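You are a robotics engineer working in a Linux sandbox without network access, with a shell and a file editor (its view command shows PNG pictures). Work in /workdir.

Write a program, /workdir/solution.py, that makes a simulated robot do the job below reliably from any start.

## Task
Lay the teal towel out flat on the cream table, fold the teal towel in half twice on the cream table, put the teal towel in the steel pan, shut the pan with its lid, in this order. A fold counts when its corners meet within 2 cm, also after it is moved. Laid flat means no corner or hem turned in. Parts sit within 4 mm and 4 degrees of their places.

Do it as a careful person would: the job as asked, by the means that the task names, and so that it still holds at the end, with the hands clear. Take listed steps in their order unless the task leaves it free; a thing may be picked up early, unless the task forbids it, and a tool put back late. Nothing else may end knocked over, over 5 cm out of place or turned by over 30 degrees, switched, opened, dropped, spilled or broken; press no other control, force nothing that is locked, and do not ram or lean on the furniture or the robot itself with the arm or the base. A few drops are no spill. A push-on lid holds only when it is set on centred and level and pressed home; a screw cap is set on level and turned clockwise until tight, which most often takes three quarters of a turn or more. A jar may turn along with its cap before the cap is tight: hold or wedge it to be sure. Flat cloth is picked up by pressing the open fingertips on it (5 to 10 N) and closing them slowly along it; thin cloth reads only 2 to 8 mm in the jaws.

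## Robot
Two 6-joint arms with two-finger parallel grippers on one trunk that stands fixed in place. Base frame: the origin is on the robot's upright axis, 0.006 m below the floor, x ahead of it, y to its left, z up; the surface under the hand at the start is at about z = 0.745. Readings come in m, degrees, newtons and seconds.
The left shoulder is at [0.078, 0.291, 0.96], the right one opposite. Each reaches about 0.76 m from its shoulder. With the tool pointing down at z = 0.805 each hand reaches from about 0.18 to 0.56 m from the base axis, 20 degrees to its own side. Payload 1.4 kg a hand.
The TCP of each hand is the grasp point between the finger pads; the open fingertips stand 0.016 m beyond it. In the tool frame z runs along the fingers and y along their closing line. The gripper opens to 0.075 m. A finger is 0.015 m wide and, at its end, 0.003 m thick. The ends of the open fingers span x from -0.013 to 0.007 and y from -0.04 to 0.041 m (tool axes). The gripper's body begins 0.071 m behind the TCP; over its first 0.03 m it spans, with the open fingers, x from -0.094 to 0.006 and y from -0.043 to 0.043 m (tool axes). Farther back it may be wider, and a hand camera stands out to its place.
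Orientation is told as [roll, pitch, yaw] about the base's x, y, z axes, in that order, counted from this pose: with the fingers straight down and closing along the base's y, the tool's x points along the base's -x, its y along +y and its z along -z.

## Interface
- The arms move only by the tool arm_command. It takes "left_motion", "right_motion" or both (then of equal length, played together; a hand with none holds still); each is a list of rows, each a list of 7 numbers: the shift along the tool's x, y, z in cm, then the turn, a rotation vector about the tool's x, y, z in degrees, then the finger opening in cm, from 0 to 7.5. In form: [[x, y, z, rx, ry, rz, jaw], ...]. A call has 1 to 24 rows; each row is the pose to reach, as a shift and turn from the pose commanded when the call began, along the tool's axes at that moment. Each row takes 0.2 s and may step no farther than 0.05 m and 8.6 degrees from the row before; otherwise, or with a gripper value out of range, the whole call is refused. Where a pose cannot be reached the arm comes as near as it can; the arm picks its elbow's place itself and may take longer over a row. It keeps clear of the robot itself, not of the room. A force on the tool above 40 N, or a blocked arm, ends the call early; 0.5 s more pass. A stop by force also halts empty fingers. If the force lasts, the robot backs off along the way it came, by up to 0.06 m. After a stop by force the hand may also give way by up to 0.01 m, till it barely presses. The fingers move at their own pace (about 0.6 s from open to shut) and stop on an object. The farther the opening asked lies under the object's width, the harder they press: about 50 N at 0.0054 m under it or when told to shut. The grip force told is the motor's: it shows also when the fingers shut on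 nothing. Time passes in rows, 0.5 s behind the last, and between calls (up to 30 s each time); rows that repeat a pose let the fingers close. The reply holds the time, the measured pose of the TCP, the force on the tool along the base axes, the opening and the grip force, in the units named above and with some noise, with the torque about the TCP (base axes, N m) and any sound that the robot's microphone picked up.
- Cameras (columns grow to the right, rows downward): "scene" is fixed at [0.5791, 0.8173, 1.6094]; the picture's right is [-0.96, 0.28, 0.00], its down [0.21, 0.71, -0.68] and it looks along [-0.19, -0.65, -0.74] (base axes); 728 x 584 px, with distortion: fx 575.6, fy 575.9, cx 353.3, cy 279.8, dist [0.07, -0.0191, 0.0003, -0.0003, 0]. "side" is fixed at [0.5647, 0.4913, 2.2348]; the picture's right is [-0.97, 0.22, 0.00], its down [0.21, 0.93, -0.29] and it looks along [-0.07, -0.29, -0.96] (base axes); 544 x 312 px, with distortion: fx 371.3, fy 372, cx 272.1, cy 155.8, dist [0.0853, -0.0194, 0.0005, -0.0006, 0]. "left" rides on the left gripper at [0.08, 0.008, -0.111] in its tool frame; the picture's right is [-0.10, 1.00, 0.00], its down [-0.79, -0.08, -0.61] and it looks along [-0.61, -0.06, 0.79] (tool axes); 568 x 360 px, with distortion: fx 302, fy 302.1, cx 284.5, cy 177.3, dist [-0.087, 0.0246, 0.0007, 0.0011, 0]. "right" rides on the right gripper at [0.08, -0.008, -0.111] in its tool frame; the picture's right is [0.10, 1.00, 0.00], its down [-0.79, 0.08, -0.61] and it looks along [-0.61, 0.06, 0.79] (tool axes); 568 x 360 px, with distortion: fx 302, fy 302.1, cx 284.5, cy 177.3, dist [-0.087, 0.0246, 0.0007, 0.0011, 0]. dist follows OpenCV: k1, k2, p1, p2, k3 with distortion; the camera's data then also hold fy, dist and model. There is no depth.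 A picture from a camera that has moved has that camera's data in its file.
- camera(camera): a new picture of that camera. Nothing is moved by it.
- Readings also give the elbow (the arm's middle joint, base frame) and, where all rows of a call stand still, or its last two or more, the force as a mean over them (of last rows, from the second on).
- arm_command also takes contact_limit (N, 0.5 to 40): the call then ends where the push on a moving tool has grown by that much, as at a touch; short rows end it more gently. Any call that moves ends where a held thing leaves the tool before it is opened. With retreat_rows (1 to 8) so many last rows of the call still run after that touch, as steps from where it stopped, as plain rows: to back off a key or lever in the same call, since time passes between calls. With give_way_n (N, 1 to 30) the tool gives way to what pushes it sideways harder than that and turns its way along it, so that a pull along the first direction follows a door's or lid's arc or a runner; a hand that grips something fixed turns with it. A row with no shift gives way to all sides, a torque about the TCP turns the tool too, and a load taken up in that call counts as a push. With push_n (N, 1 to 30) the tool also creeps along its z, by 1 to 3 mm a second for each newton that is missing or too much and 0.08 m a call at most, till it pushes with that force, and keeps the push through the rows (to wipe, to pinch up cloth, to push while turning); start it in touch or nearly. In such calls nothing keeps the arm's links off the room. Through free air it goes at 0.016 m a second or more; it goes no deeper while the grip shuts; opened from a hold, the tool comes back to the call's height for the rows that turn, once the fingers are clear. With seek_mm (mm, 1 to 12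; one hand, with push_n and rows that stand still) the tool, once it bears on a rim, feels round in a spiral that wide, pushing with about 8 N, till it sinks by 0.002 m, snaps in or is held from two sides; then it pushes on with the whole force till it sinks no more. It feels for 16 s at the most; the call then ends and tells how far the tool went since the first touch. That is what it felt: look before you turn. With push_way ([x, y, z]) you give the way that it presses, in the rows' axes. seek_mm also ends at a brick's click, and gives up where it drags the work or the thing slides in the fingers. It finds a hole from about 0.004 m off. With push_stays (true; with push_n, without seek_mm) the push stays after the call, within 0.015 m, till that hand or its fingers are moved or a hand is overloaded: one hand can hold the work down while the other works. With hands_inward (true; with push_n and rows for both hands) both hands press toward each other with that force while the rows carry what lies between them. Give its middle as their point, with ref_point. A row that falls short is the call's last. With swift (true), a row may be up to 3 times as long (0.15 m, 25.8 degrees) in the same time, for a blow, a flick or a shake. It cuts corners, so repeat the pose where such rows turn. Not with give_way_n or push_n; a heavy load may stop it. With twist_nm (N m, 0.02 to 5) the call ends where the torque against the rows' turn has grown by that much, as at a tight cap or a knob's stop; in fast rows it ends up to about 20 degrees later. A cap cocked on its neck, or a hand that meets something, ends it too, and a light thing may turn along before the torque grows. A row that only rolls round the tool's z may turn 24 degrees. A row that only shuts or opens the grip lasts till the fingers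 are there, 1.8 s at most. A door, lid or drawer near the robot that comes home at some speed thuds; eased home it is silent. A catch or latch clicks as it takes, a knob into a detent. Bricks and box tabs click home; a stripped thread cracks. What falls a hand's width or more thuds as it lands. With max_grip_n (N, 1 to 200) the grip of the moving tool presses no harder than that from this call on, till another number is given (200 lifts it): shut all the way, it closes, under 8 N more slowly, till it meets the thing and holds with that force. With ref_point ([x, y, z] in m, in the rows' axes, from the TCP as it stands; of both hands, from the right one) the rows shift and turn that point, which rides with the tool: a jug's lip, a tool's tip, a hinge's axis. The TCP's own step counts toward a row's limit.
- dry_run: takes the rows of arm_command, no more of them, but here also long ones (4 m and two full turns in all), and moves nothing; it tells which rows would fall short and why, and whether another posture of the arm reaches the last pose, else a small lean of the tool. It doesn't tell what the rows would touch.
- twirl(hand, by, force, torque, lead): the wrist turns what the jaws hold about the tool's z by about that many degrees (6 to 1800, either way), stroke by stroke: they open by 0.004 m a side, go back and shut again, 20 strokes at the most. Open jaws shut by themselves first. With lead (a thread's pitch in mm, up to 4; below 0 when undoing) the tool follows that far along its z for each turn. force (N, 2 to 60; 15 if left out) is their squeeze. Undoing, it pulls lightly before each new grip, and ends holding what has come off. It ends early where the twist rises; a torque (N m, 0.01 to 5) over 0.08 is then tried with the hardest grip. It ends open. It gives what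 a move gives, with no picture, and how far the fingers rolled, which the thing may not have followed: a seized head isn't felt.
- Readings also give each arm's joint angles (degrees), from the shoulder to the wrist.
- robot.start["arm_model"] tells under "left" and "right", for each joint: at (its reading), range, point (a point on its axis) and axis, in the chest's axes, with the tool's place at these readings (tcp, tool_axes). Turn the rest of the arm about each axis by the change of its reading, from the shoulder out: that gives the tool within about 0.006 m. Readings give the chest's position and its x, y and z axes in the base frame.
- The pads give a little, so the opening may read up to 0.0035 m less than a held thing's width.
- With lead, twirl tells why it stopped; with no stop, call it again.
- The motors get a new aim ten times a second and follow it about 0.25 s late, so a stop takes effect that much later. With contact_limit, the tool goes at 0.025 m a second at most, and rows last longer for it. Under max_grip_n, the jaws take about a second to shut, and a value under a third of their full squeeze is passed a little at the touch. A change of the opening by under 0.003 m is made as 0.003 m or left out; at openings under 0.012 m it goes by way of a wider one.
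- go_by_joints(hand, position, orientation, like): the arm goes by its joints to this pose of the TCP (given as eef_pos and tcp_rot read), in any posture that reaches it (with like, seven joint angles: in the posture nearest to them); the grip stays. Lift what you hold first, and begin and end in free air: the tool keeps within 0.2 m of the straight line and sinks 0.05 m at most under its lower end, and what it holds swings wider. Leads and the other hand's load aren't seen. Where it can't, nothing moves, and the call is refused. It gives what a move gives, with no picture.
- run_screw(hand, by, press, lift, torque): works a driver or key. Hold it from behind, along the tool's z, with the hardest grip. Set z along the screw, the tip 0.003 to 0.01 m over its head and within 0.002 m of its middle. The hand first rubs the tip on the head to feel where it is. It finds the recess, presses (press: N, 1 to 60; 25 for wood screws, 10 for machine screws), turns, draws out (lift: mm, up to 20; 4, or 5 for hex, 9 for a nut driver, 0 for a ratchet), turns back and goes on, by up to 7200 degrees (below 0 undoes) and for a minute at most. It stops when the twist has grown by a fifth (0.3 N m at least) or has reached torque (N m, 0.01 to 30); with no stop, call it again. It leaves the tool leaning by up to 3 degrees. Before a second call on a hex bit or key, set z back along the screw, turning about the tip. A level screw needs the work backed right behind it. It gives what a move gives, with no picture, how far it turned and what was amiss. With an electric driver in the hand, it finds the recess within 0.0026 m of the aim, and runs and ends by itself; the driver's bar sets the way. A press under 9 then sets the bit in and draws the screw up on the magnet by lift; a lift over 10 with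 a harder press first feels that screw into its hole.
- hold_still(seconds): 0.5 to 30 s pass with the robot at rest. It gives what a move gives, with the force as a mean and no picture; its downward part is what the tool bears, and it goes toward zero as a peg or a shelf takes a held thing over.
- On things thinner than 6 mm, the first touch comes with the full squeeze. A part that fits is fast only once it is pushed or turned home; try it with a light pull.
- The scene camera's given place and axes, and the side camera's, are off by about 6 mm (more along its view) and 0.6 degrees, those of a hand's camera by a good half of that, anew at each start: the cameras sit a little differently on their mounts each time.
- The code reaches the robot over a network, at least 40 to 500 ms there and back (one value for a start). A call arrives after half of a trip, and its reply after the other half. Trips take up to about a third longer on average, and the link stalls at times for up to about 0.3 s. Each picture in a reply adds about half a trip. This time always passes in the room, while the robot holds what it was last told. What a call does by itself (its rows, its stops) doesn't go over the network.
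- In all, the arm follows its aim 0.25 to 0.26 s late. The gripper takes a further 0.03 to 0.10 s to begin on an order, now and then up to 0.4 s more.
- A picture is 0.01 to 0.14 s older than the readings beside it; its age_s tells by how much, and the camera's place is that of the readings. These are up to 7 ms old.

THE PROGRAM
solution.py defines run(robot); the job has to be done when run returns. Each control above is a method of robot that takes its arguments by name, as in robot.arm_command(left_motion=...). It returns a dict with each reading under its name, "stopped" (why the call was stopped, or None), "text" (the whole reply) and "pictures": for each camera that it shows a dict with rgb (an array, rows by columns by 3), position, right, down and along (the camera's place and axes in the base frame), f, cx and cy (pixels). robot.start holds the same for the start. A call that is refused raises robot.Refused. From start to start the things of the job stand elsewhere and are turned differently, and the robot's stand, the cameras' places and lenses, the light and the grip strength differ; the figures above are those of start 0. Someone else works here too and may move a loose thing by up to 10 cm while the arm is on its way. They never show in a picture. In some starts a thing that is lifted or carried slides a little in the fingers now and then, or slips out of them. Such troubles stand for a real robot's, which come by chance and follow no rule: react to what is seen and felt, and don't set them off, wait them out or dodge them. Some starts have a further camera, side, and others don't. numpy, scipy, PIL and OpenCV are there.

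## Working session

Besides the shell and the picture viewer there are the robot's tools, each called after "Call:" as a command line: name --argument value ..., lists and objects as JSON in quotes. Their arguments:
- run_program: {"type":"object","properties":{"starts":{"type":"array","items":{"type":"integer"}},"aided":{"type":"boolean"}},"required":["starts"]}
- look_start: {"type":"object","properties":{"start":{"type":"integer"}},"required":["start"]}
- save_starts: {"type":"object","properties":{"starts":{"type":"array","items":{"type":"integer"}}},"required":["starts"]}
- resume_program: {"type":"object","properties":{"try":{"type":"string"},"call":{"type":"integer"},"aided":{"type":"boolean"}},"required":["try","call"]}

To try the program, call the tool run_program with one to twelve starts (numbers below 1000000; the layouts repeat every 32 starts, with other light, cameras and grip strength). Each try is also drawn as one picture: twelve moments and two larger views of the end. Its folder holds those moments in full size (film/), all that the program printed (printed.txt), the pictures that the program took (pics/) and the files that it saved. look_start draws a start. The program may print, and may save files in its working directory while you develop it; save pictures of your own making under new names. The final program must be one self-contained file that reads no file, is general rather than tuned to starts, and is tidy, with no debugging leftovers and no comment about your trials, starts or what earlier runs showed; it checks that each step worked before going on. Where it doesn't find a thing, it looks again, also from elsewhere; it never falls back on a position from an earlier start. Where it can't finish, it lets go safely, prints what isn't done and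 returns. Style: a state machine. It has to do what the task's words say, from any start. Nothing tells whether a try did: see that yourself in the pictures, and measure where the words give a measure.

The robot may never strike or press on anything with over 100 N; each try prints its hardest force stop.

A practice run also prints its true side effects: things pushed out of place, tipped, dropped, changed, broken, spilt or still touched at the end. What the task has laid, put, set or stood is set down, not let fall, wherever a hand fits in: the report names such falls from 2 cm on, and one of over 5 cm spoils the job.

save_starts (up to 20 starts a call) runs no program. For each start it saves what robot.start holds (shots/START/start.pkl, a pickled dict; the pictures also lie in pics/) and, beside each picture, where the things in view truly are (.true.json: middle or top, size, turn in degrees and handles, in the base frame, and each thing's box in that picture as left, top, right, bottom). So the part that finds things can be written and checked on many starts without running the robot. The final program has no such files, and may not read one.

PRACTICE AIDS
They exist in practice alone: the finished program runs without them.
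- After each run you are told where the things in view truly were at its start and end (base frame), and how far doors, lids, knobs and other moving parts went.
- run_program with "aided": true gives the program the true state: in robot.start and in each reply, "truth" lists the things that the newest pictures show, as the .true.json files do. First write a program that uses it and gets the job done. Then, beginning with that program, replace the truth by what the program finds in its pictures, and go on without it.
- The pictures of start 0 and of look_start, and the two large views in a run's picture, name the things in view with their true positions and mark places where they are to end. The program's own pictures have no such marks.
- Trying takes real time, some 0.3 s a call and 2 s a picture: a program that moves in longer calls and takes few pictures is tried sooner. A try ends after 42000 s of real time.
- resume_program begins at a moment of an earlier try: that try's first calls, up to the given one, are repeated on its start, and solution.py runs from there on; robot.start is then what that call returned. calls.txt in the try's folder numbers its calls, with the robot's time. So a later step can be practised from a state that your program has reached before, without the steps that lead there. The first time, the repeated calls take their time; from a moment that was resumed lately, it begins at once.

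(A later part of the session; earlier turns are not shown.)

```bash
cd /workdir && wc -l src/*.py && cat src/00_head.py src/10_geometry.py src/20_camera.py
```

```text
    24 src/00_head.py
   198 src/10_geometry.py
   103 src/20_camera.py
   186 src/30_rigid.py
    62 src/32_table.py
   108 src/35_outline.py
    90 src/40_calibration.py
   226 src/50_body.py
   179 src/60_world.py
   216 src/70_cloth.py
   175 src/75_lid.py
   418 src/80_job.py
  1985 total
"""Spread a towel, fold it twice, lay it in a pan and shut the pan with its lid.

The job is a state machine (class Job, at the end). Every state looks before it acts, and the
state after it checks the result. Lengths are in metres, in the base frame; angles are in
radians unless a name or a comment says degrees.
"""
import itertools
from collections import Counter
from contextlib import suppress
from dataclasses import dataclass
from enum import Enum, auto
from functools import cached_property

import cv2
import numpy as np
from scipy import ndimage
from scipy.optimize import least_squares
from scipy.spatial.transform import Rotation

HANDS = ("left", "right")
OTHER = {"left": "right", "right": "left"}
SIDE = {"left": 1.0, "right": -1.0}
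DEG = np.pi / 180
UP = np.array([0.0, 0.0, 1.0])


# ---------------------------------------------------------------- geometry

def unit(v):
    return v / np.maximum(np.linalg.norm(v, axis=-1, keepdims=True), 1e-9)


def length(v):
    return np.linalg.norm(v, axis=-1)


def heading(angle):
    return np.array([np.cos(angle), np.sin(angle)])


def bearing(v):
    return np.arctan2(v[..., 1], v[..., 0])


def leftward(v):
    return np.stack([-v[..., 1], v[..., 0]], axis=-1)


def wrap(angle, period=2 * np.pi):
    return (angle + period / 2) % period - period / 2


def at_height(xy, z):
    xy = np.asarray(xy, float)[..., :2]
    return np.concatenate([xy, np.full(xy.shape[:-1] + (1,), z)], axis=-1)


def turn(vector):
    """Matrix of a rotation vector."""
    return cv2.Rodrigues(np.asarray(vector, float))[0]


def turn_vector(matrix):
    return Rotation.from_matrix(matrix).as_rotvec()


def rectangle(centre, angle, half):
    """Corners, anticlockwise."""
    u = heading(angle)
    signs = np.array([[1, 1], [-1, 1], [-1, -1], [1, -1]]) * half
    return np.asarray(centre)[:2] + signs @ np.array([u, leftward(u)])


def segment_distance(points, a, b):
    share = np.sum((points - a) * (b - a), -1) / np.maximum(np.sum((b - a) ** 2, -1), 1e-12)
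    return length(points - a - np.clip(share, 0, 1)[..., None] * (b - a))


@dataclass
class Pose:
    """A place and, as columns, three axes."""
    p: np.ndarray
    axes: np.ndarray

    def to_base(self, points):
        return np.asarray(points) @ self.axes.T + self.p

    def from_base(self, points):
        return (np.asarray(points) - self.p) @ self.axes

    def __matmul__(self, other):
        return Pose(self.to_base(other.p), self.axes @ other.axes)

    def inverse(self):
        return Pose(-self.p @ self.axes, self.axes.T)

    def shifted(self, by):
        return Pose(self.p + by, self.axes)

    def nudged(self, error):
        """Shifted by error[:3] and turned by error[3:], in its own axes."""
        return self @ Pose(error[:3], turn(error[3:]))

    def towards(self, other, share):
        return Pose(self.p + share * (other.p - self.p),
                    self.axes @ turn(share * turn_vector(self.axes.T @ other.axes)))

    @property
    def yaw(self):
        return bearing(self.axes[:, 0])


def level_pose(xy, z, yaw):
    return Pose(at_height(xy, z), turn(UP * yaw))


def refined(points, count=3):
    """A line through these points, in finer steps and without its first point."""
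    return np.vstack([np.linspace(a, b, count + 1)[1:] for a, b in zip(points, points[1:])])


def border(centre, angle, half):
    """Points all round a rectangle."""
    return refined(rectangle(centre, angle, half)[[0, 1, 2, 3, 0]], 10)


def outside(place, half, points):
    """How far points lie outside a rectangle, seen from above; below zero if inside."""
    beyond = np.abs(place.from_base(at_height(points, place.p[2]))[..., :2]) - half
    return length(np.maximum(beyond, 0)) + np.minimum(beyond.max(axis=-1), 0)


# ---------------------------------------------------------------- the robot's build

SHOULDER = {hand: np.array([0.06, 0.30 * SIDE[hand], 0.96]) for hand in HANDS}
SHOULDER_LINK, UPPER_ARM, WRIST_LINK = 0.02, 0.264, 0.074
FOREARM, FOREARM_BEND = np.hypot(0.245, 0.06), np.arctan2(0.06, 0.245)
WRIST_TO_TCP = np.array([0.044, 0.0, 0.1664])
FINGERTIP = 0.016
TIP = np.array([-0.003, 0.0, FINGERTIP])
JAW_OPEN = 0.075
TOOL_DOWN = np.diag([-1.0, 1.0, -1.0])
# A posture: swing of the arm, shoulder, elbow, wrist pitch, wrist sway, roll.
POSTURE_LOW = np.array([-140, -60, 33, -88, -80, -118]) * DEG
POSTURE_HIGH = np.array([140, 110, 168, 88, 80, 118]) * DEG
# Balls (x, y, z, radius) that fill the hand, in the tool's axes.
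HAND_BALLS = np.array([
    [-0.006, 0, -0.005, 0.016], [-0.018, 0, -0.035, 0.028], [-0.025, 0, -0.075, 0.036],
    [-0.063, 0, -0.080, 0.036], [-0.044, 0.045, -0.078, 0.028], [-0.044, -0.045, -0.078, 0.028],
    [-0.044, 0, -0.120, 0.036], [-0.044, 0, -0.166, 0.042], [0.005, 0, -0.125, 0.016],
    [0.040, 0, -0.120, 0.016], [0.082, 0, -0.115, 0.026]])
FINGER = np.array([[0.009, -0.003, 0.018], [0.009, 0.006, 0.018], [-0.015, -0.003, 0.018], [-0.075, -0.003, -0.06],
                   [-0.004, -0.003, -0.072], [-0.004, 0.029, -0.072], [-0.004, 0.033, -0.055], [-0.075, 0.033, -0.06]])
PALM = np.array([[-0.094, -0.065, -0.101], [0.002, 0.065, -0.059]])
DECK = np.array([[-0.08, -0.452, 0.80], [0.162, 0.452, 0.88]])
MAST = np.array([[-0.03, -0.03, 0.88], [0.03, 0.03, 1.45]])


def forward(hand, posture):
    """Pose of the TCP and the places of the arm's joints."""
    swing, shoulder, elbow, wrist, sway, roll = posture
    out = np.array([np.cos(swing), np.sin(swing), 0.0])
    side = np.array([-out[1], out[0], 0.0])

    def dipped(angle):
        return np.cos(angle) * out - np.sin(angle) * UP

    fore = shoulder + elbow - np.pi / 2
    link, x = dipped(fore + wrist), dipped(fore + wrist + np.pi / 2)
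    joints = np.cumsum([SHOULDER[hand] + SHOULDER_LINK * out, UPPER_ARM * dipped(shoulder - np.pi / 2),
                        FOREARM * dipped(fore - FOREARM_BEND), WRIST_LINK * link, -0.07 * x], axis=0)
    z = np.cos(sway) * link + np.sin(sway) * side
    y = np.cos(sway) * side - np.sin(sway) * link
    axes = np.array([np.cos(roll) * x + np.sin(roll) * y, np.cos(roll) * y - np.sin(roll) * x, z]).T
    return Pose(joints[3] + axes @ WRIST_TO_TCP, axes), joints


def posture_for(hand, pose):
    """The elbow-up posture for a pose; beyond reach, the stretched one."""
    x, z = pose.axes[:, 0], pose.axes[:, 2]
    wrist = pose.p - pose.axes @ WRIST_TO_TCP - SHOULDER[hand]
    swing = np.arctan2(wrist[1], wrist[0])
    out = np.array([np.cos(swing), np.sin(swing), 0.0])
    side = np.array([-out[1], out[0], 0.0])
    pitch, sway = np.arctan2(-z[2], z @ out), np.arcsin(np.clip(z @ side, -1, 1))
    ahead = wrist @ out - SHOULDER_LINK - WRIST_LINK * np.cos(pitch)
    above = wrist[2] + WRIST_LINK * np.sin(pitch)
    span = np.hypot(ahead, above)
    rise = np.arctan2(above, ahead) + np.arccos(
        min(1.0, (UPPER_ARM ** 2 + span ** 2 - FOREARM ** 2) / (2 * UPPER_ARM * span)))
    fore = FOREARM_BEND - np.arctan2(above - UPPER_ARM * np.sin(rise), ahead - UPPER_ARM * np.cos(rise))
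    link = np.cos(pitch) * out - np.sin(pitch) * UP
    roll = np.arctan2(x @ (np.cos(sway) * side - np.sin(sway) * link),
                      x @ (-np.sin(pitch) * out - np.cos(pitch) * UP))
    return np.array([swing, np.pi / 2 - rise, fore + rise, pitch - fore, sway, roll])


def slack(posture):
    """Angle left to the nearest end of a joint."""
    return min(np.min(posture - POSTURE_LOW), np.min(POSTURE_HIGH - posture))


def arm_balls(hand, posture):
    """Balls (x, y, z, radius) that fill the arm; those of the hand come first."""
    pose, joints = forward(hand, posture)
    share = np.linspace(0, 1, 6)[:, None]
    centres = np.vstack([pose.to_base(HAND_BALLS[:, :3]), joints[0] + share * (joints[1] - joints[0]),
                         joints[1] + 0.055 * UP * (1 - share) + share * (joints[2] - joints[1]), joints[4]])
    return np.column_stack([centres, np.r_[HAND_BALLS[:, 3], np.full(13, 0.046)]])


def ball_gap(first, second):
    return np.min(length(first[:, None, :3] - second[None, :, :3]) - first[:, None, 3] - second[None, :, 3])


def box_gap(centres, radii, box):
    return np.min(length(centres - np.clip(centres, *box)) - radii)


def box_corners(box, count=2):
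    """The corners of a box, or a finer grid in it."""
    return np.array(list(itertools.product(*np.linspace(*box, count).T)))


# ---------------------------------------------------------------- pictures

class Picture:
    """A picture with its lens and the pose of its camera (axes: right, down, along)."""

    def __init__(self, name, data):
        self.name = name
        self.rgb = np.asarray(data["rgb"], np.uint8)
        self.focal = np.array([data["f"], data.get("fy", data["f"])], float)
        self.middle = np.array([data["cx"], data["cy"]], float)
        self.dist = np.asarray(data.get("dist", np.zeros(5)), float)
        axes = np.column_stack([data["right"], data["down"], data["along"]])
        self.told = Pose(np.asarray(data["position"], float), turn(turn_vector(axes)))
        self.camera = self.told
        self.posture = None
        self.hidden = np.zeros(self.rgb.shape[:2], np.uint8)

    def project(self, points, camera=None):
        local = (camera or self.camera).from_base(points)
        x, y = np.moveaxis(local[..., :2] / np.maximum(local[..., 2:], 1e-3), -1, 0)
        k1, k2, p1, p2, k3 = self.dist
        r2 = np.minimum(x * x + y * y, 1.8)
        xy = np.clip(x * y, -1, 1)
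        gain = 1 + r2 * (k1 + r2 * (k2 + r2 * k3))
        bent = np.stack([x * gain + 2 * p1 * xy + p2 * (r2 + 2 * np.minimum(x * x, 1.8)),
                         y * gain + 2 * p2 * xy + p1 * (r2 + 2 * np.minimum(y * y, 1.8))], axis=-1)
        return np.clip(bent * self.focal + self.middle, -2e4, 2e4)

    def rays(self, pixels):
        bent = (np.asarray(pixels, float).reshape(-1, 1, 2) - self.middle) / self.focal
        straight = cv2.undistortPoints(bent, np.eye(3), self.dist)[:, 0]
        return unit(at_height(straight, 1.0) @ self.camera.axes.T)

    def on_level(self, pixels, z):
        rays = self.rays(pixels)
        return self.camera.p + rays * (z - self.camera.p[2]) / np.minimum(rays[:, 2:], -1e-3)

    def hide_balls(self, balls):
        for ball, pixel, local in zip(balls, self.project(balls[:, :3]), self.camera.from_base(balls[:, :3])):
            if local[2] > 0.45 * length(local):
                radius = self.focal[0] * ball[3] * length(local) / local[2] ** 2
                cv2.circle(self.hidden, pixel.round().astype(int).tolist(), int(radius), 1, -1)

    def hide_hull(self, points):
        local = self.camera.from_base(points)
        ahead = points[local[:, 2] > 0.4 * length(local)]
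        if len(ahead) > 2:
            cv2.fillConvexPoly(self.hidden, cv2.convexHull(self.project(ahead).round().astype(np.int32)), 1)

    def hide_fingers(self, tool, jaw):
        """Mask the fingers and the body of a hand."""
        for side in (1, -1):
            self.hide_hull(tool.to_base((FINGER + [0, jaw / 2, 0]) * [1, side, 1]))
        self.hide_hull(tool.to_base(box_corners(PALM)))

    @cached_property
    def smooth(self):
        return cv2.GaussianBlur(self.rgb.astype(np.float32), (0, 0), 0.7)

    @cached_property
    def tealness(self):
        """How much more green and blue than red each pixel is, beyond the bright table's share."""
        red, green, blue = np.moveaxis(self.smooth + 6, 2, 0)
        ratio = np.log((green + blue) / 2 / red)
        bright = red >= 0.75 * np.percentile(red[::4, ::4], 96)
        return ratio - np.percentile(ratio[bright], 30)

    @cached_property
    def towel(self):
        """Mask of the teal pixels."""
        _, green, blue = np.moveaxis(self.smooth + 6, 2, 0)
        sure = ((self.tealness > 0.5) & (np.abs(np.log(green / blue)) < 0.32)).astype(np.uint8)
        sure = cv2.morphologyEx(sure, cv2.MORPH_OPEN, disc(1))
        grown = ndimage.binary_dilation(sure, iterations=40, mask=self.tealness > 0.4)
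        grown = ndimage.binary_dilation(grown, iterations=4, mask=self.tealness > 0.29)
        return cv2.morphologyEx(grown.astype(np.uint8), cv2.MORPH_CLOSE, disc(2))

    @cached_property
    def grey(self):
        return np.log(self.smooth.mean(axis=2) + 8)

    @cached_property
    def clear_grey(self):
        """Log brightness; not a number on the robot and on the towel."""
        return np.where(cv2.dilate(self.hidden | self.towel, disc(3)) > 0, np.float32(np.nan), self.grey)

    @cached_property
    def dark_lines(self):
        lines = cv2.morphologyEx(self.grey, cv2.MORPH_BLACKHAT, disc(9 if self.name in HANDS else 4))
        return np.where(np.isnan(self.clear_grey), np.float32(np.nan), lines)


def disc(radius):
    return cv2.getStructuringElement(cv2.MORPH_ELLIPSE, (2 * radius + 1,) * 2)


def sample(image, pixels, outside=0.0):
    pixels = np.asarray(pixels, np.float32)
    values = cv2.remap(np.asarray(image, np.float32), pixels.reshape(-1, pixels.shape[-2], 2), None,
                       cv2.INTER_LINEAR, borderValue=(outside,) * 3)
    return values.reshape(pixels.shape[:-1] + image.shape[2:])
```

```bash
cd /workdir && cat src/50_body.py
```

```text
# ---------------------------------------------------------------- moving the arms

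class StepFailed(Exception):
    """A step didn't work; the state machine looks again and retries."""


# The joints after the swing, for an arm that is drawn in and looks ahead.
WATCHING = np.array([-35, 115, 62, 0, 0]) * DEG


def tool_axes(yaw, lean=0.0, tilt=0.0):
    """Fingers down and closing across the heading yaw; lean points them ahead, tilt to the left."""
    return turn(UP * yaw) @ turn([tilt, 0.0, 0.0]) @ turn([0.0, -lean, 0.0]) @ TOOL_DOWN


def rest_posture(hand, swing):
    """The arm drawn in, its hand high, swung outward by that angle."""
    return np.array([SIDE[hand] * swing, -8 * DEG, 102 * DEG, 80 * DEG, 0.0, 0.0])


def tip_pose(point, axes):
    """The pose that has the middle of the fingertips at the point."""
    return Pose(np.asarray(point, float) - axes @ TIP, axes)


def arms_gap(postures):
    return ball_gap(*(arm_balls(hand, postures[hand]) for hand in HANDS))


class Body:
    """The robot's controls, in true poses: the calibration is applied both ways."""

    ROW_SHIFT, ROW_TURN, ROWS_A_CALL = 0.047, 8.2 * DEG, 24
    LAG_SHIFT, LAG_TURN = 0.004, 0.6 * DEG

    def __init__(self, robot):
        self.robot = robot
        self.readings = robot.start
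        self.aim = {hand: self.read_pose(hand) for hand in HANDS}
        self.jaw = {hand: min(self.opening(hand), JAW_OPEN) for hand in HANDS}
        self.rest_joints = {hand: list(robot.start[hand + "_joint angles"]) for hand in HANDS}
        self.lenses = {name: Picture(name, robot.start["pictures"][name]) for name in HANDS + ("scene",)}
        self.calibration = Calibration({hand: self.aim[hand].inverse() @ self.lenses[hand].told for hand in HANDS})

    def read_pose(self, hand):
        spin = Rotation.from_euler("xyz", self.readings[hand + "_tcp_rot"], degrees=True).as_matrix()
        return Pose(np.array(self.readings[hand + "_eef_pos"], float), spin @ TOOL_DOWN)

    def opening(self, hand):
        return float(self.readings[hand + "_opening"])

    def pose(self, hand):
        return self.calibration.true_pose(hand, posture_for(hand, self.read_pose(hand)))

    def tip(self, hand):
        return self.pose(hand).to_base(TIP)

    def yaw(self, hand):
        """The yaw that the hand would have if it were stood upright."""
        axes = self.aimed_pose(hand).axes
        lean = np.cross(axes[:, 2], -UP)
        return bearing(-turn(unit(lean) * np.arccos(np.clip(-axes[2, 2], -1, 1))) @ axes[:, 0])

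    def posture(self, hand):
        return posture_for(hand, self.pose(hand))

    def aimed_pose(self, hand):
        return self.calibration.true_pose(hand, posture_for(hand, self.aim[hand]))

    def aimed_posture(self, hand):
        return posture_for(hand, self.aimed_pose(hand))

    def reaches(self, hand, pose, margin=3 * DEG):
        """Within the joints' ranges and clear of the robot's trunk and of the arm's own links."""
        posture = self.calibration.read_posture(hand, pose)
        if slack(posture) < margin:
            return False
        balls = arm_balls(hand, posture + self.calibration.joint_errors[hand])
        own, upper = balls[:len(HAND_BALLS)], balls[len(HAND_BALLS):len(HAND_BALLS) + 6]
        return min(box_gap(own[:, :3], own[:, 3], DECK), box_gap(balls[:, :3], balls[:, 3], MAST),
                   ball_gap(own, upper)) > 0.012

    def reaching_pose(self, hand, point, axes):
        """The fingertips at the point, the hand tipped away from its shoulder no more than it needs to get there."""
        hinge = unit(np.cross(point - SHOULDER[hand], UP))
        for angle in sorted(np.arange(-39, 106, 3) * DEG, key=abs):
            pose = tip_pose(point, turn(angle * hinge) @ axes)
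            if self.reaches(hand, pose):
                return pose
        raise StepFailed("a place is out of reach")

    def as_read(self, hand, pose):
        """What to ask of the robot for a true pose."""
        posture = self.calibration.read_posture(hand, pose)
        if slack(np.r_[posture[:5], 0.0]) < 0:
            posture = self.calibration.read_posture(hand, self.reaching_pose(hand, pose.to_base(TIP), pose.axes))
        return forward(hand, np.clip(posture, POSTURE_LOW, POSTURE_HIGH))[0]

    def look(self, name):
        picture = Picture(name, self.robot.camera(camera=name)["pictures"][name])
        if name in HANDS:
            picture.posture = posture_for(name, picture.told @ self.calibration.mounts[name].inverse())
        picture.camera = self.calibration.camera(picture)
        for hand in HANDS:
            if hand != name:
                picture.hide_balls(arm_balls(hand, self.posture(hand)))
            picture.hide_fingers(self.pose(hand), self.opening(hand))
        for box in (DECK, MAST):
            picture.hide_hull(box_corners(box, 12))
        return picture

    def move(self, paths, speed=1.0, **options):
        """As play, for paths that end in free air, where the readings show what the aim truly is."""
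        done = self.play(paths, speed, **options)
        for hand in paths:
            read, aim = self.read_pose(hand), self.aim[hand]
            shift, twist = aim.p - read.p, turn_vector(read.axes.T @ aim.axes)
            self.aim[hand] = Pose(read.p + unit(shift) * min(length(shift), self.LAG_SHIFT),
                                  read.axes @ turn(unit(twist) * min(length(twist), self.LAG_TURN)))
        return done

    def play(self, paths, speed=1.0, **options):
        """Go through lists of (pose, jaw) for each hand; None keeps either. False if stopped on the way."""
        rows = {hand: [(self.aim[hand], self.jaw[hand])] for hand in paths}
        for leg in zip(*paths.values()):
            ends, count = {}, 1
            for hand, (pose, jaw) in zip(paths, leg):
                start, start_jaw = rows[hand][-1]
                end = start if pose is None else self.as_read(hand, pose)
                ends[hand] = (start, end, start_jaw, start_jaw if jaw is None else jaw)
                count = max(count, int(np.ceil(length(end.p - start.p) / (self.ROW_SHIFT * speed))),
                            int(np.ceil(length(turn_vector(start.axes.T @ end.axes)) / (self.ROW_TURN * speed ** 0.5))))
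            for hand, (start, end, start_jaw, end_jaw) in ends.items():
                rows[hand] += [(start.towards(end, share), start_jaw + share * (end_jaw - start_jaw))
                               for share in np.arange(1, count + 1) / count]
        total = len(next(iter(rows.values())))
        return all(self.send({hand: rows[hand][first:first + self.ROWS_A_CALL] for hand in rows}, options)
                   for first in range(1, total, self.ROWS_A_CALL))

    def send(self, rows, options):
        motions = {}
        for hand in rows:
            back = self.aim[hand].inverse()
            motions[hand + "_motion"] = [
                np.r_[100 * (back @ pose).p, turn_vector((back @ pose).axes) / DEG, np.clip(100 * jaw, 0, 7.5)].tolist()
                for pose, jaw in rows[hand]]
        try:
            self.readings = self.robot.arm_command(**motions, **options)
        except self.robot.Refused as refusal:
            raise StepFailed(f"a move was refused: {refusal}") from refusal
        stopped = self.readings["stopped"] or "out of reach" in self.readings["text"]
        for hand in rows:
            if stopped:
                self.take_up_aim(hand, [(self.aim[hand], self.jaw[hand])] + rows[hand])
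            else:
                self.aim[hand], self.jaw[hand] = rows[hand][-1]
        return not stopped

    def take_up_aim(self, hand, rows):
        """After a stop the aim lies on the rows' line, as far along as the tool got."""
        read = self.read_pose(hand)
        passed = [(a.towards(b, share), jaw) for (a, _), (b, jaw) in zip(rows, rows[1:]) for share in np.linspace(0, 1, 21)]
        pose, self.jaw[hand] = min(
            passed, key=lambda row: length(row[0].p - read.p) + 0.05 * np.linalg.norm(row[0].axes - read.axes))
        self.aim[hand] = read if "measured" in self.readings["text"] or length(pose.p - read.p) > 0.008 else pose

    def sink(self, hand, pose, jaw, heights=(0.03, 0.018, 0.008, 0.0), **options):
        """Come down to a pose step by step, each step making up for what the last one missed sideways."""
        offset = np.zeros(3)
        for index, height in enumerate(heights):
            if not self.play({hand: [(pose.shifted(offset + UP * height), jaw)]}, 0.25 if index else 0.7, **options):
                raise StepFailed("a hand was held up on its way down")
            offset = np.clip(offset + 0.8 * at_height(pose.p - self.pose(hand).p, 0.0), -0.012, 0.012)

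    def wait(self, seconds):
        self.readings = self.robot.hold_still(seconds=seconds)

    def route(self, goals):
        """Postures on the way to these, joint by joint; None if the robot would be in its own way."""
        now = {hand: self.aimed_posture(hand) for hand in HANDS}
        count = max(1, int(np.ceil(max(np.abs(goals[hand] - now[hand]).max() for hand in goals) / (14 * DEG))))
        steps = [{hand: now[hand] + share * (goals[hand] - now[hand]) for hand in goals}
                 for share in np.arange(1, count + 1) / count]
        return steps if all(arms_gap({**now, **step}) > min(0.01, arms_gap(now) - 0.002) for step in steps) else None

    def travel(self, goals, jaw=None, speed=1.0):
        """Go through free air to a posture for each hand, and make sure of getting there."""
        steps = self.route(goals)
        if steps is None:
            for hand in HANDS:
                self.follow(self.route({hand: rest_posture(hand, 10 * DEG)}) or [], None, speed)
            steps = self.route(goals)
        if steps is None or not self.follow(steps, jaw, speed):
            raise StepFailed("an arm was held up on its way")
        for _ in range(3):
            astray = [hand for hand in goals if length(self.pose(hand).p - forward(hand, goals[hand])[0].p) > 0.012]
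            if not astray:
                return
            self.follow([{hand: goals[hand] for hand in astray}], jaw, speed)
        raise StepFailed("a hand didn't reach its place")

    def go_to(self, hand, pose, jaw=None):
        self.travel({hand: posture_for(hand, self.reaching_pose(hand, pose.to_base(TIP), pose.axes))}, jaw)

    def draw_in(self, hand):
        """Bring an empty hand to rest, if need be by the robot's own way."""
        posture = rest_posture(hand, 15 * DEG)
        try:
            self.travel({hand: posture}, JAW_OPEN)
        except StepFailed:
            pose = forward(hand, posture)[0]
            with suppress(self.robot.Refused):
                self.readings = self.robot.go_by_joints(
                    hand=hand, position=pose.p.tolist(), like=self.rest_joints[hand],
                    orientation=Rotation.from_matrix(pose.axes @ TOOL_DOWN).as_euler("xyz", degrees=True).tolist())
                self.aim[hand] = self.read_pose(hand)

    def follow(self, steps, jaw, speed):
        paths = {}
        for hand in steps[0] if steps else ():
            floor = min(self.aimed_pose(hand).p[2], forward(hand, steps[-1][hand])[0].p[2])
            poses = [forward(hand, step[hand])[0] for step in steps]
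            paths[hand] = [(pose.shifted(UP * max(0.0, floor - pose.p[2])), jaw) for pose in poses]
        return not paths or self.move(paths, speed)
```

```bash
cd /workdir && cat src/60_world.py src/70_cloth.py
```

```text
# ---------------------------------------------------------------- what is known of the table

class Scene:
    """The table, the lid and the pan, and the looks that keep their places up to date."""

    SURE, LIKELY = 0.7, 0.5

    def __init__(self, body):
        self.body = body
        self.table_z = 0.74
        self.places = {}
        self.table = None

    def clear_view(self, points):
        """Draw the arms in so that the scene camera sees these points."""
        camera = self.body.lenses["scene"].told.p
        goals = {}
        for hand in HANDS:
            def cost(swing):
                balls = arm_balls(hand, rest_posture(hand, swing))
                gaps = segment_distance(balls[:, None, :3], points[None], camera) - balls[:, 3:]
                return np.mean(gaps.min(axis=0) < 0.02) + 0.03 * abs(swing - 15 * DEG)

            goals[hand] = rest_posture(hand, min(np.arange(-30, 121, 15) * DEG, key=cost))
        self.body.travel(goals, JAW_OPEN)

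    def viewpoints(self, hand, target, distances):
        """Free postures from which the hand's camera has the target between the open fingertips."""
        mount = self.body.calibration.mount(hand)
        sight = unit(np.array([0.008, 0, FINGERTIP]) - mount.p)
        found = []
        for yaw, ahead, aside, distance in itertools.product(np.arange(-140, 141, 20), (-24, -12, 0, 12, 24),
                                                             (-24, -12, 0, 12, 24), distances):
            axes = turn([aside * DEG, -ahead * DEG, 0]) @ tool_axes(yaw * DEG)
            pose = Pose(target - axes @ (mount.p + distance * sight), axes)
            if pose.p[2] > self.table_z + 0.13 and pose.p[0] < 0.62 and self.body.reaches(hand, pose, 7 * DEG):
                found.append(posture_for(hand, pose))
        return found

    def view(self, hand, target, distance):
        """A picture of a place on the table, from as steeply above it as the hand gets."""
        body, target = self.body, at_height(target, self.table_z)
        options = [q for q in self.viewpoints(hand, target, (distance, 1.25 * distance))
                   if arms_gap({hand: q, OTHER[hand]: body.posture(OTHER[hand])}) > 0.05]

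        def cost(posture):
            sight = (forward(hand, posture)[0] @ body.calibration.mount(hand)).p - target
            return length(unit(sight)[:2]) + length(sight) + 0.12 * length(posture - body.posture(hand))

        if options:
            body.travel({hand: min(options, key=cost)}, JAW_OPEN)
        return body.look(hand)

    def gap_to_things(self, pose, jaw, names=("lid", "pan")):
        """How far a hand at this pose is from the lid and from the pan."""
        balls = np.vstack([HAND_BALLS[:2] + [0, side * jaw / 2, 0, -0.004] for side in (1, -1)] + [HAND_BALLS[2:]])
        return min(box_gap(self.places[name].from_base(pose.to_base(balls[:, :3])), balls[:, 3], box)
                   for name in names for box in SOLIDS[name])

    def floor(self, spot):
        """The height of what a towel lies on there."""
        return self.table_z + SOLIDS["lid"][0, 1, 2] * (outside(self.places["lid"], OUTER_HALF, spot) < 0)

    def tour(self, hand, targets):
        """Pictures of each target from postures as unlike as can be."""
        chosen = []
        away = rest_posture(OTHER[hand], 70 * DEG)
        for target, count in targets:
            options = [q for q in self.viewpoints(hand, target, (0.36, 0.46, 0.6))
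                       if arms_gap({hand: q, OTHER[hand]: away}) > 0.04]
            for _ in range(count if options else 0):
                chosen.append(max(options, key=lambda q: min([length((q - c) * [1, 1, 1, 1, 1.5, 1]) for c in chosen] + [2])
                                  - 3 * length(forward(hand, q)[0].p - target)))
        pictures = []
        while chosen:
            chosen.sort(key=lambda q: -np.abs(q - self.body.posture(hand)).max())
            self.body.travel({hand: chosen.pop(), OTHER[hand]: away}, JAW_OPEN)
            pictures.append(self.body.look(hand))
        return pictures

    def search(self):
        """Find the lid and the pan roughly, anywhere on the table."""
        area = at_height(plan_grid((0.42, 0), 0, 0.6, 0.1)[:, 3:10].reshape(-1, 2), self.table_z)
        self.clear_view(area)
        found = {}
        pictures = [self.body.look("scene")]
        for swing in (-35, 0, 35, 70, None):
            for picture, name in itertools.product(pictures, FRAMES):
                score, place = search_frame(picture, name, self.table_z,
                                            avoid=found["lid"][1] if name == "pan" and "lid" in found else None)
                if score > found.get(name, (0.45,))[0]:
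                    found[name] = (score, place)
            if swing is None or len(found) == 2 and min(score for score, _ in found.values()) > 0.55:
                break
            self.body.travel({hand: rest_posture(hand, swing * DEG) for hand in HANDS})
            pictures = [self.body.look(hand) for hand in HANDS]
        if len(found) < 2:
            raise StepFailed("the lid or the pan wasn't found")
        self.places = {name: place for name, (_, place) in found.items()}

    def calibrate(self):
        """Look at the lid and the pan with every camera, and fit one true frame to it all."""
        self.search()
        pictures = [self.body.look("scene")]
        for hand in HANDS:
            near, far = sorted((place.p for place in self.places.values()), key=lambda p: length(p - SHOULDER[hand]))
            pictures += self.tour(hand, [(far, 3), (near, 4)])
        self.fit_to(pictures)
        self.table = find_table(pictures, self.places)

    def fit_to(self, pictures):
        """First by the lid, which is hard to mistake, then by both things."""
        fixes, misfits = [], []
        for names, doubt in ((["lid"], 8), (FRAMES, 4), (FRAMES, 1.5)):
            known = {fix.picture.name for fix in fixes} | {"scene"}
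            for name in FRAMES:
                self.places[name], _ = refine_place(pictures[:1], name, self.places[name])
            fixes = [fix_camera(picture, name, self.places[name], doubt if picture.name in known else 8)
                     for picture in pictures for name in names
                     if picture.name == "scene" or length(picture.project(self.places[name].p) - picture.middle) < 150]
            fixes = [fix for fix in fixes if fix]
            if fixes:
                self.places, misfits = self.body.calibration.fit(fixes, self.places, pictures)
        self.table_z = self.places["lid"].p[2]
        agreeing = Counter(fix.picture.name for fix, misfit in zip(fixes, misfits) if misfit < 5)
        if min(agreeing[hand] for hand in HANDS) < 2:
            raise StepFailed("the cameras don't agree")

    def nearer_hand(self, point):
        return min(HANDS, key=lambda hand: length((point[:2] - SHOULDER[hand][:2])))

    def locate(self, name, pictures):
        """Bring a thing's place up to date; False if the pictures don't show it near its last place."""
        known = self.places[name]
        place, share = refine_place(pictures, name, known)
        if share < self.SURE or length(place.p - known.p) > 0.01:
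            for picture in pictures:
                _, rough = search_frame(picture, name, self.table_z, known.p, 0.36)
                if rough is not None:
                    place, share = max((place, share), refine_place(pictures, name, rough, (9, 5, 3)), key=lambda fit: fit[1])
        if share > self.LIKELY:
            self.places[name] = place
        return share > self.LIKELY

    def find(self, name):
        """Look at a thing from close by and, if it isn't there, search for it."""
        for distance in (0.4, 0.55, 0.45):
            centre = self.places[name].p
            if self.locate(name, [self.view(self.nearer_hand(centre), centre, distance)]):
                return self.places[name]
            if distance > 0.5:
                self.search()
        raise StepFailed(f"the {name} wasn't found")

    def survey(self, pictures, height, centre):
        """The towel's outline, with further looks at the parts that these pictures don't show."""
        for _ in range(4):
            outline = Outline(pictures, self.table_z + height, centre, 0.65, whole=True)
            if len(outline.cut_off) < 12:
                break
            spot = outline.cut_off[length(outline.cut_off - outline.cells.mean(axis=0)).argmax()]
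            pictures = pictures + [self.view(self.nearer_hand(spot), spot, 0.38)]
        return outline

    def overview(self, centre):
        """A picture of the table with the arms out of the way; things that were moved are found anew."""
        around = plan_grid(centre, 0, 0.28, 0.07).reshape(-1, 2)
        rims = [border(place.p, place.yaw, OUTER_HALF)[::5] for place in self.places.values()]
        self.clear_view(at_height(np.vstack([around] + rims), self.table_z))
        picture = self.body.look("scene")
        for name in FRAMES:
            if not self.locate(name, [picture]):
                centre = self.places[name].p
                self.locate(name, [self.view(self.nearer_hand(centre), centre, 0.45)])
        for wall in SOLIDS["pan"]:
            picture.hide_hull(self.places["pan"].to_base(box_corners(wall)))
        return picture


# ---------------------------------------------------------------- handling cloth

def finger_pose(point, axes, out, jaw):
    """The pose that has the tip of the finger on the side out at the point."""
    return tip_pose(point, axes).shifted(-axes[:, 1] * np.sign(axes[:2, 1] @ out) * (jaw / 2 + 0.003))


@dataclass
class EndGrip:
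    """A grip across the end of a folded towel. The left hand takes left ends, the right hand right ends."""
    hand: str
    lean: float

    TILT, DEPTH, FROM_CORNER = 28, 0.032, 0.048

    def axes(self, out_angle, tilt):
        """For an end that points that way; tilt (degrees) points the fingers into the towel."""
        return tool_axes(out_angle - SIDE[self.hand] * np.pi / 2, self.lean, -SIDE[self.hand] * tilt * DEG)

    def closing(self, edge, out, z):
        """The poses in which the fingers begin and finish closing."""
        return [finger_pose(at_height(edge + out * beyond, z), self.axes(bearing(out), self.TILT), out, jaw)
                for beyond, jaw in ((0.012, JAW_OPEN), (-self.DEPTH, 0.0))]


class Hands:
    """Pinching, carrying and letting go of cloth."""

    PINCH_JAW, HOVER, SQUEEZE = 0.045, 0.09, 40
    EMPTY, FIRM, THICK = 0.0012, 0.0022, 0.0068

    def __init__(self, body, scene):
        self.body, self.scene = body, scene
        self.corner_yaw = dict.fromkeys(HANDS, np.pi)  # each hand's yaw, from the way in which its corner points

    def holds(self, hand):
        return self.body.jaw[hand] < self.EMPTY < self.body.opening(hand)

    def fits(self, hand, pose, jaw):
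        return (all(self.body.reaches(hand, pose.shifted(UP * rise)) for rise in (-0.015, 0.04))
                and self.scene.gap_to_things(pose, jaw) > 0.006)

    def grip_pose(self, hand, spot, yaw, freedom=90):
        """A pose with both fingertips on the spot, as near to that yaw, or else to its opposite, as can be."""
        point = at_height(spot, self.scene.floor(spot))
        options = itertools.product((0, 180), range(-freedom, freedom + 1, 15), range(-32, 41, 4))
        for flip, swerve, lean in sorted(options, key=lambda o: 0.1 * o[0] + abs(o[1]) + 2.5 * abs(o[2])):
            pose = tip_pose(point, tool_axes(yaw + (flip + swerve) * DEG, lean * DEG))
            if self.fits(hand, pose, self.PINCH_JAW):
                return pose
        raise StepFailed("a part of the towel is out of reach")

    def gets_at(self, hand, spot):
        point, yaw = at_height(spot, self.scene.floor(spot)), bearing(spot - SHOULDER[hand][:2])
        return any(self.fits(hand, tip_pose(point, tool_axes(yaw, lean * DEG)), self.PINCH_JAW) for lean in range(-32, 41, 8))

    def hover(self, hand, grip, height=CLOTH):
        """Bring the open hand over a grip, and see the towel from there."""
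        spot = grip.to_base(TIP)
        self.body.go_to(hand, grip.shifted(-self.HOVER * grip.axes[:, 2]), JAW_OPEN)
        return Outline([self.body.look(hand)], spot[2] + height - CLOTH / 2, spot, 0.3)

    def press(self, hand, grip, jaw, slide=np.zeros(3), force=8):
        """Press the open fingertips on the table, shut them slowly, and rise a little."""
        body = self.body
        push = {"push_n": force, "push_way": (-grip.axes[2]).tolist(), "max_grip_n": self.SQUEEZE}
        body.go_to(hand, grip.shifted(UP * 0.04), jaw)
        body.sink(hand, grip, jaw, (0.025, 0.016, 0.008, 0.0))
        body.play({hand: [(None, jaw)] * 4}, **push)
        start = body.aimed_pose(hand)
        rows = [(start.shifted(share * slide), (1 - share) * jaw) for share in np.arange(1, 9) / 8]
        for _ in range(3):
            if body.play({hand: rows}, **push):
                break
            rows = [(None, body.opening(hand) / 2), (None, 0.0), (None, 0.0)]
        self.ease_off(hand, grip.p[2] + slide[2] + 0.025)
        return body.opening(hand) > self.FIRM

    def ease_off(self, hand, z):
        """Rise from a press, which has moved the aim down by an unknown way."""
        body = self.body
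        goal = Pose(at_height(body.pose(hand).p, z), body.aimed_pose(hand).axes)
        body.aim[hand] = Pose(at_height(body.aim[hand].p, body.read_pose(hand).p[2] - 0.015), body.aim[hand].axes)
        for _ in range(3):
            body.move({hand: [(goal, 0.0)]}, 0.4)
            if body.pose(hand).p[2] > z - 0.008:
                break

    def carrying_pose(self, hand, point, yaw):
        """As near to that yaw as the wrist turns, and higher than the point if a thing is in the way."""
        radial = bearing(point - SHOULDER[hand])
        axes = tool_axes(radial + np.clip(wrap(yaw - radial), -100 * DEG, 100 * DEG))
        for rise in np.arange(0, 0.1, 0.01):
            pose = self.body.reaching_pose(hand, point + UP * rise, axes)
            if self.scene.gap_to_things(pose, 0.05) > 0.008:
                break
        return pose

    def carry(self, ways, speed=0.7, yaws=None):
        """Take the fingertips through points, turning each hand to its yaw by the end."""
        body, paths = self.body, {}
        for hand, way in ways.items():
            points = refined(np.vstack([body.aimed_pose(hand).to_base(TIP), way]))
            radial = bearing(points[[0, -1]] - SHOULDER[hand])
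            ends = np.array([body.yaw(hand), body.yaw(hand) if yaws is None else yaws[hand]])
            turning = np.linspace(*(radial + wrap(ends - radial)), len(points) + 1)[1:]
            paths[hand] = [self.carrying_pose(hand, point, yaw) for point, yaw in zip(points, turning)]
        self.guide(paths, speed)

    def carry_end(self, grip, steps, speed):
        """Take a gripped end through steps of (place, height, way in which the end points, tilt in degrees)."""
        rows = refined(np.array([np.r_[xy, self.scene.table_z + height, angle, tilt] for xy, height, angle, tilt in steps]))
        self.guide({grip.hand: [self.body.reaching_pose(grip.hand, row[:3], grip.axes(*row[3:])) for row in rows]}, speed)

    def guide(self, paths, speed):
        """Go through poses without losing what is held."""
        held = [hand for hand in HANDS if self.holds(hand)]
        done = self.body.move({hand: [(pose, None) for pose in paths[hand]] for hand in paths}, speed)
        if not all(self.holds(hand) for hand in held):
            raise StepFailed("something slipped out of the fingers")
        if not done:
            raise StepFailed("an arm was held up")

    def tighten(self, most):
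        """Part the hands until the towel between them holds them back; gives the span that keeps it just taut."""
        body = self.body
        while True:
            aimed = body.aimed_pose("left").to_base(TIP) - body.aimed_pose("right").to_base(TIP)
            span = length(body.tip("left") - body.tip("right"))
            if length(aimed) > min(most, span + 0.02):
                return span + 0.008
            parted = body.play({hand: [(body.aimed_pose(hand).shifted(SIDE[hand] * 0.007 * unit(aimed)), None)] for hand in HANDS})
            if not parted or not all(self.holds(hand) for hand in HANDS):
                raise StepFailed("the towel slipped")

    def let_go(self, aways, jaw=0.05):
        """Open these hands and take each away by its shift."""
        body = self.body
        body.move({hand: [(None, jaw / 2), (None, jaw), (body.aimed_pose(hand).shifted(away / 3), jaw)]
                   for hand, away in aways.items()}, 0.4)
        self.carry({hand: [body.tip(hand) + away * 2 / 3] for hand, away in aways.items()})

    def put_down(self, strokes, first_jaw=0.0, last_jaw=PINCH_JAW):
        """Lower the fingertips onto the cloth, open them there while each hand makes its stroke, and rise."""
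        body, paths = self.body, {}
        for hand, stroke in strokes.items():
            pose = body.aimed_pose(hand)
            sunk = self.scene.floor(body.tip(hand)) - 0.003 - pose.to_base(TIP)[2]
            paths[hand] = [(pose, None)]
            for share in np.linspace(0, 1, 7):
                step, jaw = pose.shifted(at_height(share * stroke, sunk)), np.interp(share, (0, 0.7), (first_jaw, last_jaw))
                paths[hand].append((step if self.scene.gap_to_things(step, jaw) > 0.003 else paths[hand][-1][0], jaw))
        body.play(paths, 0.4)
        body.move({hand: [(path[-1][0].shifted(UP * rise), None) for rise in (0.02, 0.1)] for hand, path in paths.items()}, 0.6)

    def pinch_spot(self, hand, spot):
        grip = self.grip_pose(hand, spot, bearing(spot - SHOULDER[hand][:2]))
        self.hover(hand, grip)
        if not self.press(hand, grip, self.PINCH_JAW):
            raise StepFailed("the fingers didn't get hold of the towel")

    def pinch_tip(self, hand, tip, out):
        """Pinch a corner that sticks out, looking again from just above it; gives the corner as last seen."""
        for inset, twist in ((0.04, 0), (0.047, 0), (0.04, 45), (0.045, 90)):
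            for _ in range(3):
                seen = tip
                tip, out = self.hover(hand, self.grip_pose(hand, tip - out * inset, bearing(-out))).tip(out, tip)
                if length(tip - seen) < 0.02:
                    break
            if self.press(hand, self.grip_pose(hand, tip - out * inset, bearing(-out) + twist * DEG), self.PINCH_JAW):
                self.corner_yaw[hand] = self.body.yaw(hand) - bearing(out)
                return tip, out
        raise StepFailed("the fingers didn't get hold of a corner")

    def pinch_lone_tip(self, hand, tip, out):
        """As pinch_tip; if other layers come with the corner, draw it out from under them and pinch it anew."""
        tip, out = self.pinch_tip(hand, tip, out)
        if self.body.opening(hand) > self.THICK:
            self.put_down({hand: 0.03 * out}, 0.03)
            tip, out = self.hover(hand, self.grip_pose(hand, tip - 0.02 * out, bearing(-out))).tip(out, tip)
            self.smooth({hand: tip - 0.014 * out}, {hand: 0.05 * out})
            self.pinch_tip(hand, tip + 0.03 * out, out)

    def pinch_middle(self, hand, near, far, lead):
        """Pinch the hem between two corners so that the part towards near is longer by lead."""
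        along = unit(far - near)
        out = SIDE[hand] * leftward(along)
        for inset in (0.017, 0.022):
            outline = self.hover(hand, self.grip_pose(hand, (near + far) / 2 - inset * out, bearing(-out), 0))
            near, far = outline.corner(out - along, near), outline.corner(out + along, far)
            spot = outline.edge(out, (near + far + along * lead) / 2) - inset * out
            if self.press(hand, self.grip_pose(hand, spot, bearing(-out), 0), self.PINCH_JAW):
                return
        raise StepFailed("the fingers didn't get hold of a hem")

    def smooth(self, spots, strokes):
        """Set the fingertips on these spots of the towel and draw them along."""
        for hand, spot in spots.items():
            grip = self.grip_pose(hand, spot, bearing(spot - SHOULDER[hand][:2]))
            self.body.go_to(hand, grip.shifted(UP * 0.04), 0.01)
        self.put_down(strokes, 0.01, 0.01)

    def take_end(self, grip, corner, out, layers):
        """Close the fingers across an end near its open corner, one under all layers and one on top."""
        inward = SIDE[grip.hand] * leftward(out)
        spot = corner + inward * grip.FROM_CORNER
        upright = tip_pose(at_height(spot, self.scene.table_z), grip.axes(bearing(out), 0))
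        outline = self.hover(grip.hand, upright, layers * CLOTH)
        corner = outline.corner(out - inward, corner)
        edge = outline.edge(out, corner + inward * grip.FROM_CORNER)
        start, end = grip.closing(edge, out, self.scene.table_z)
        if not self.press(grip.hand, start, JAW_OPEN, end.p - start.p, 6):
            raise StepFailed("the fingers didn't get hold of the towel's end")
        return corner, edge
```

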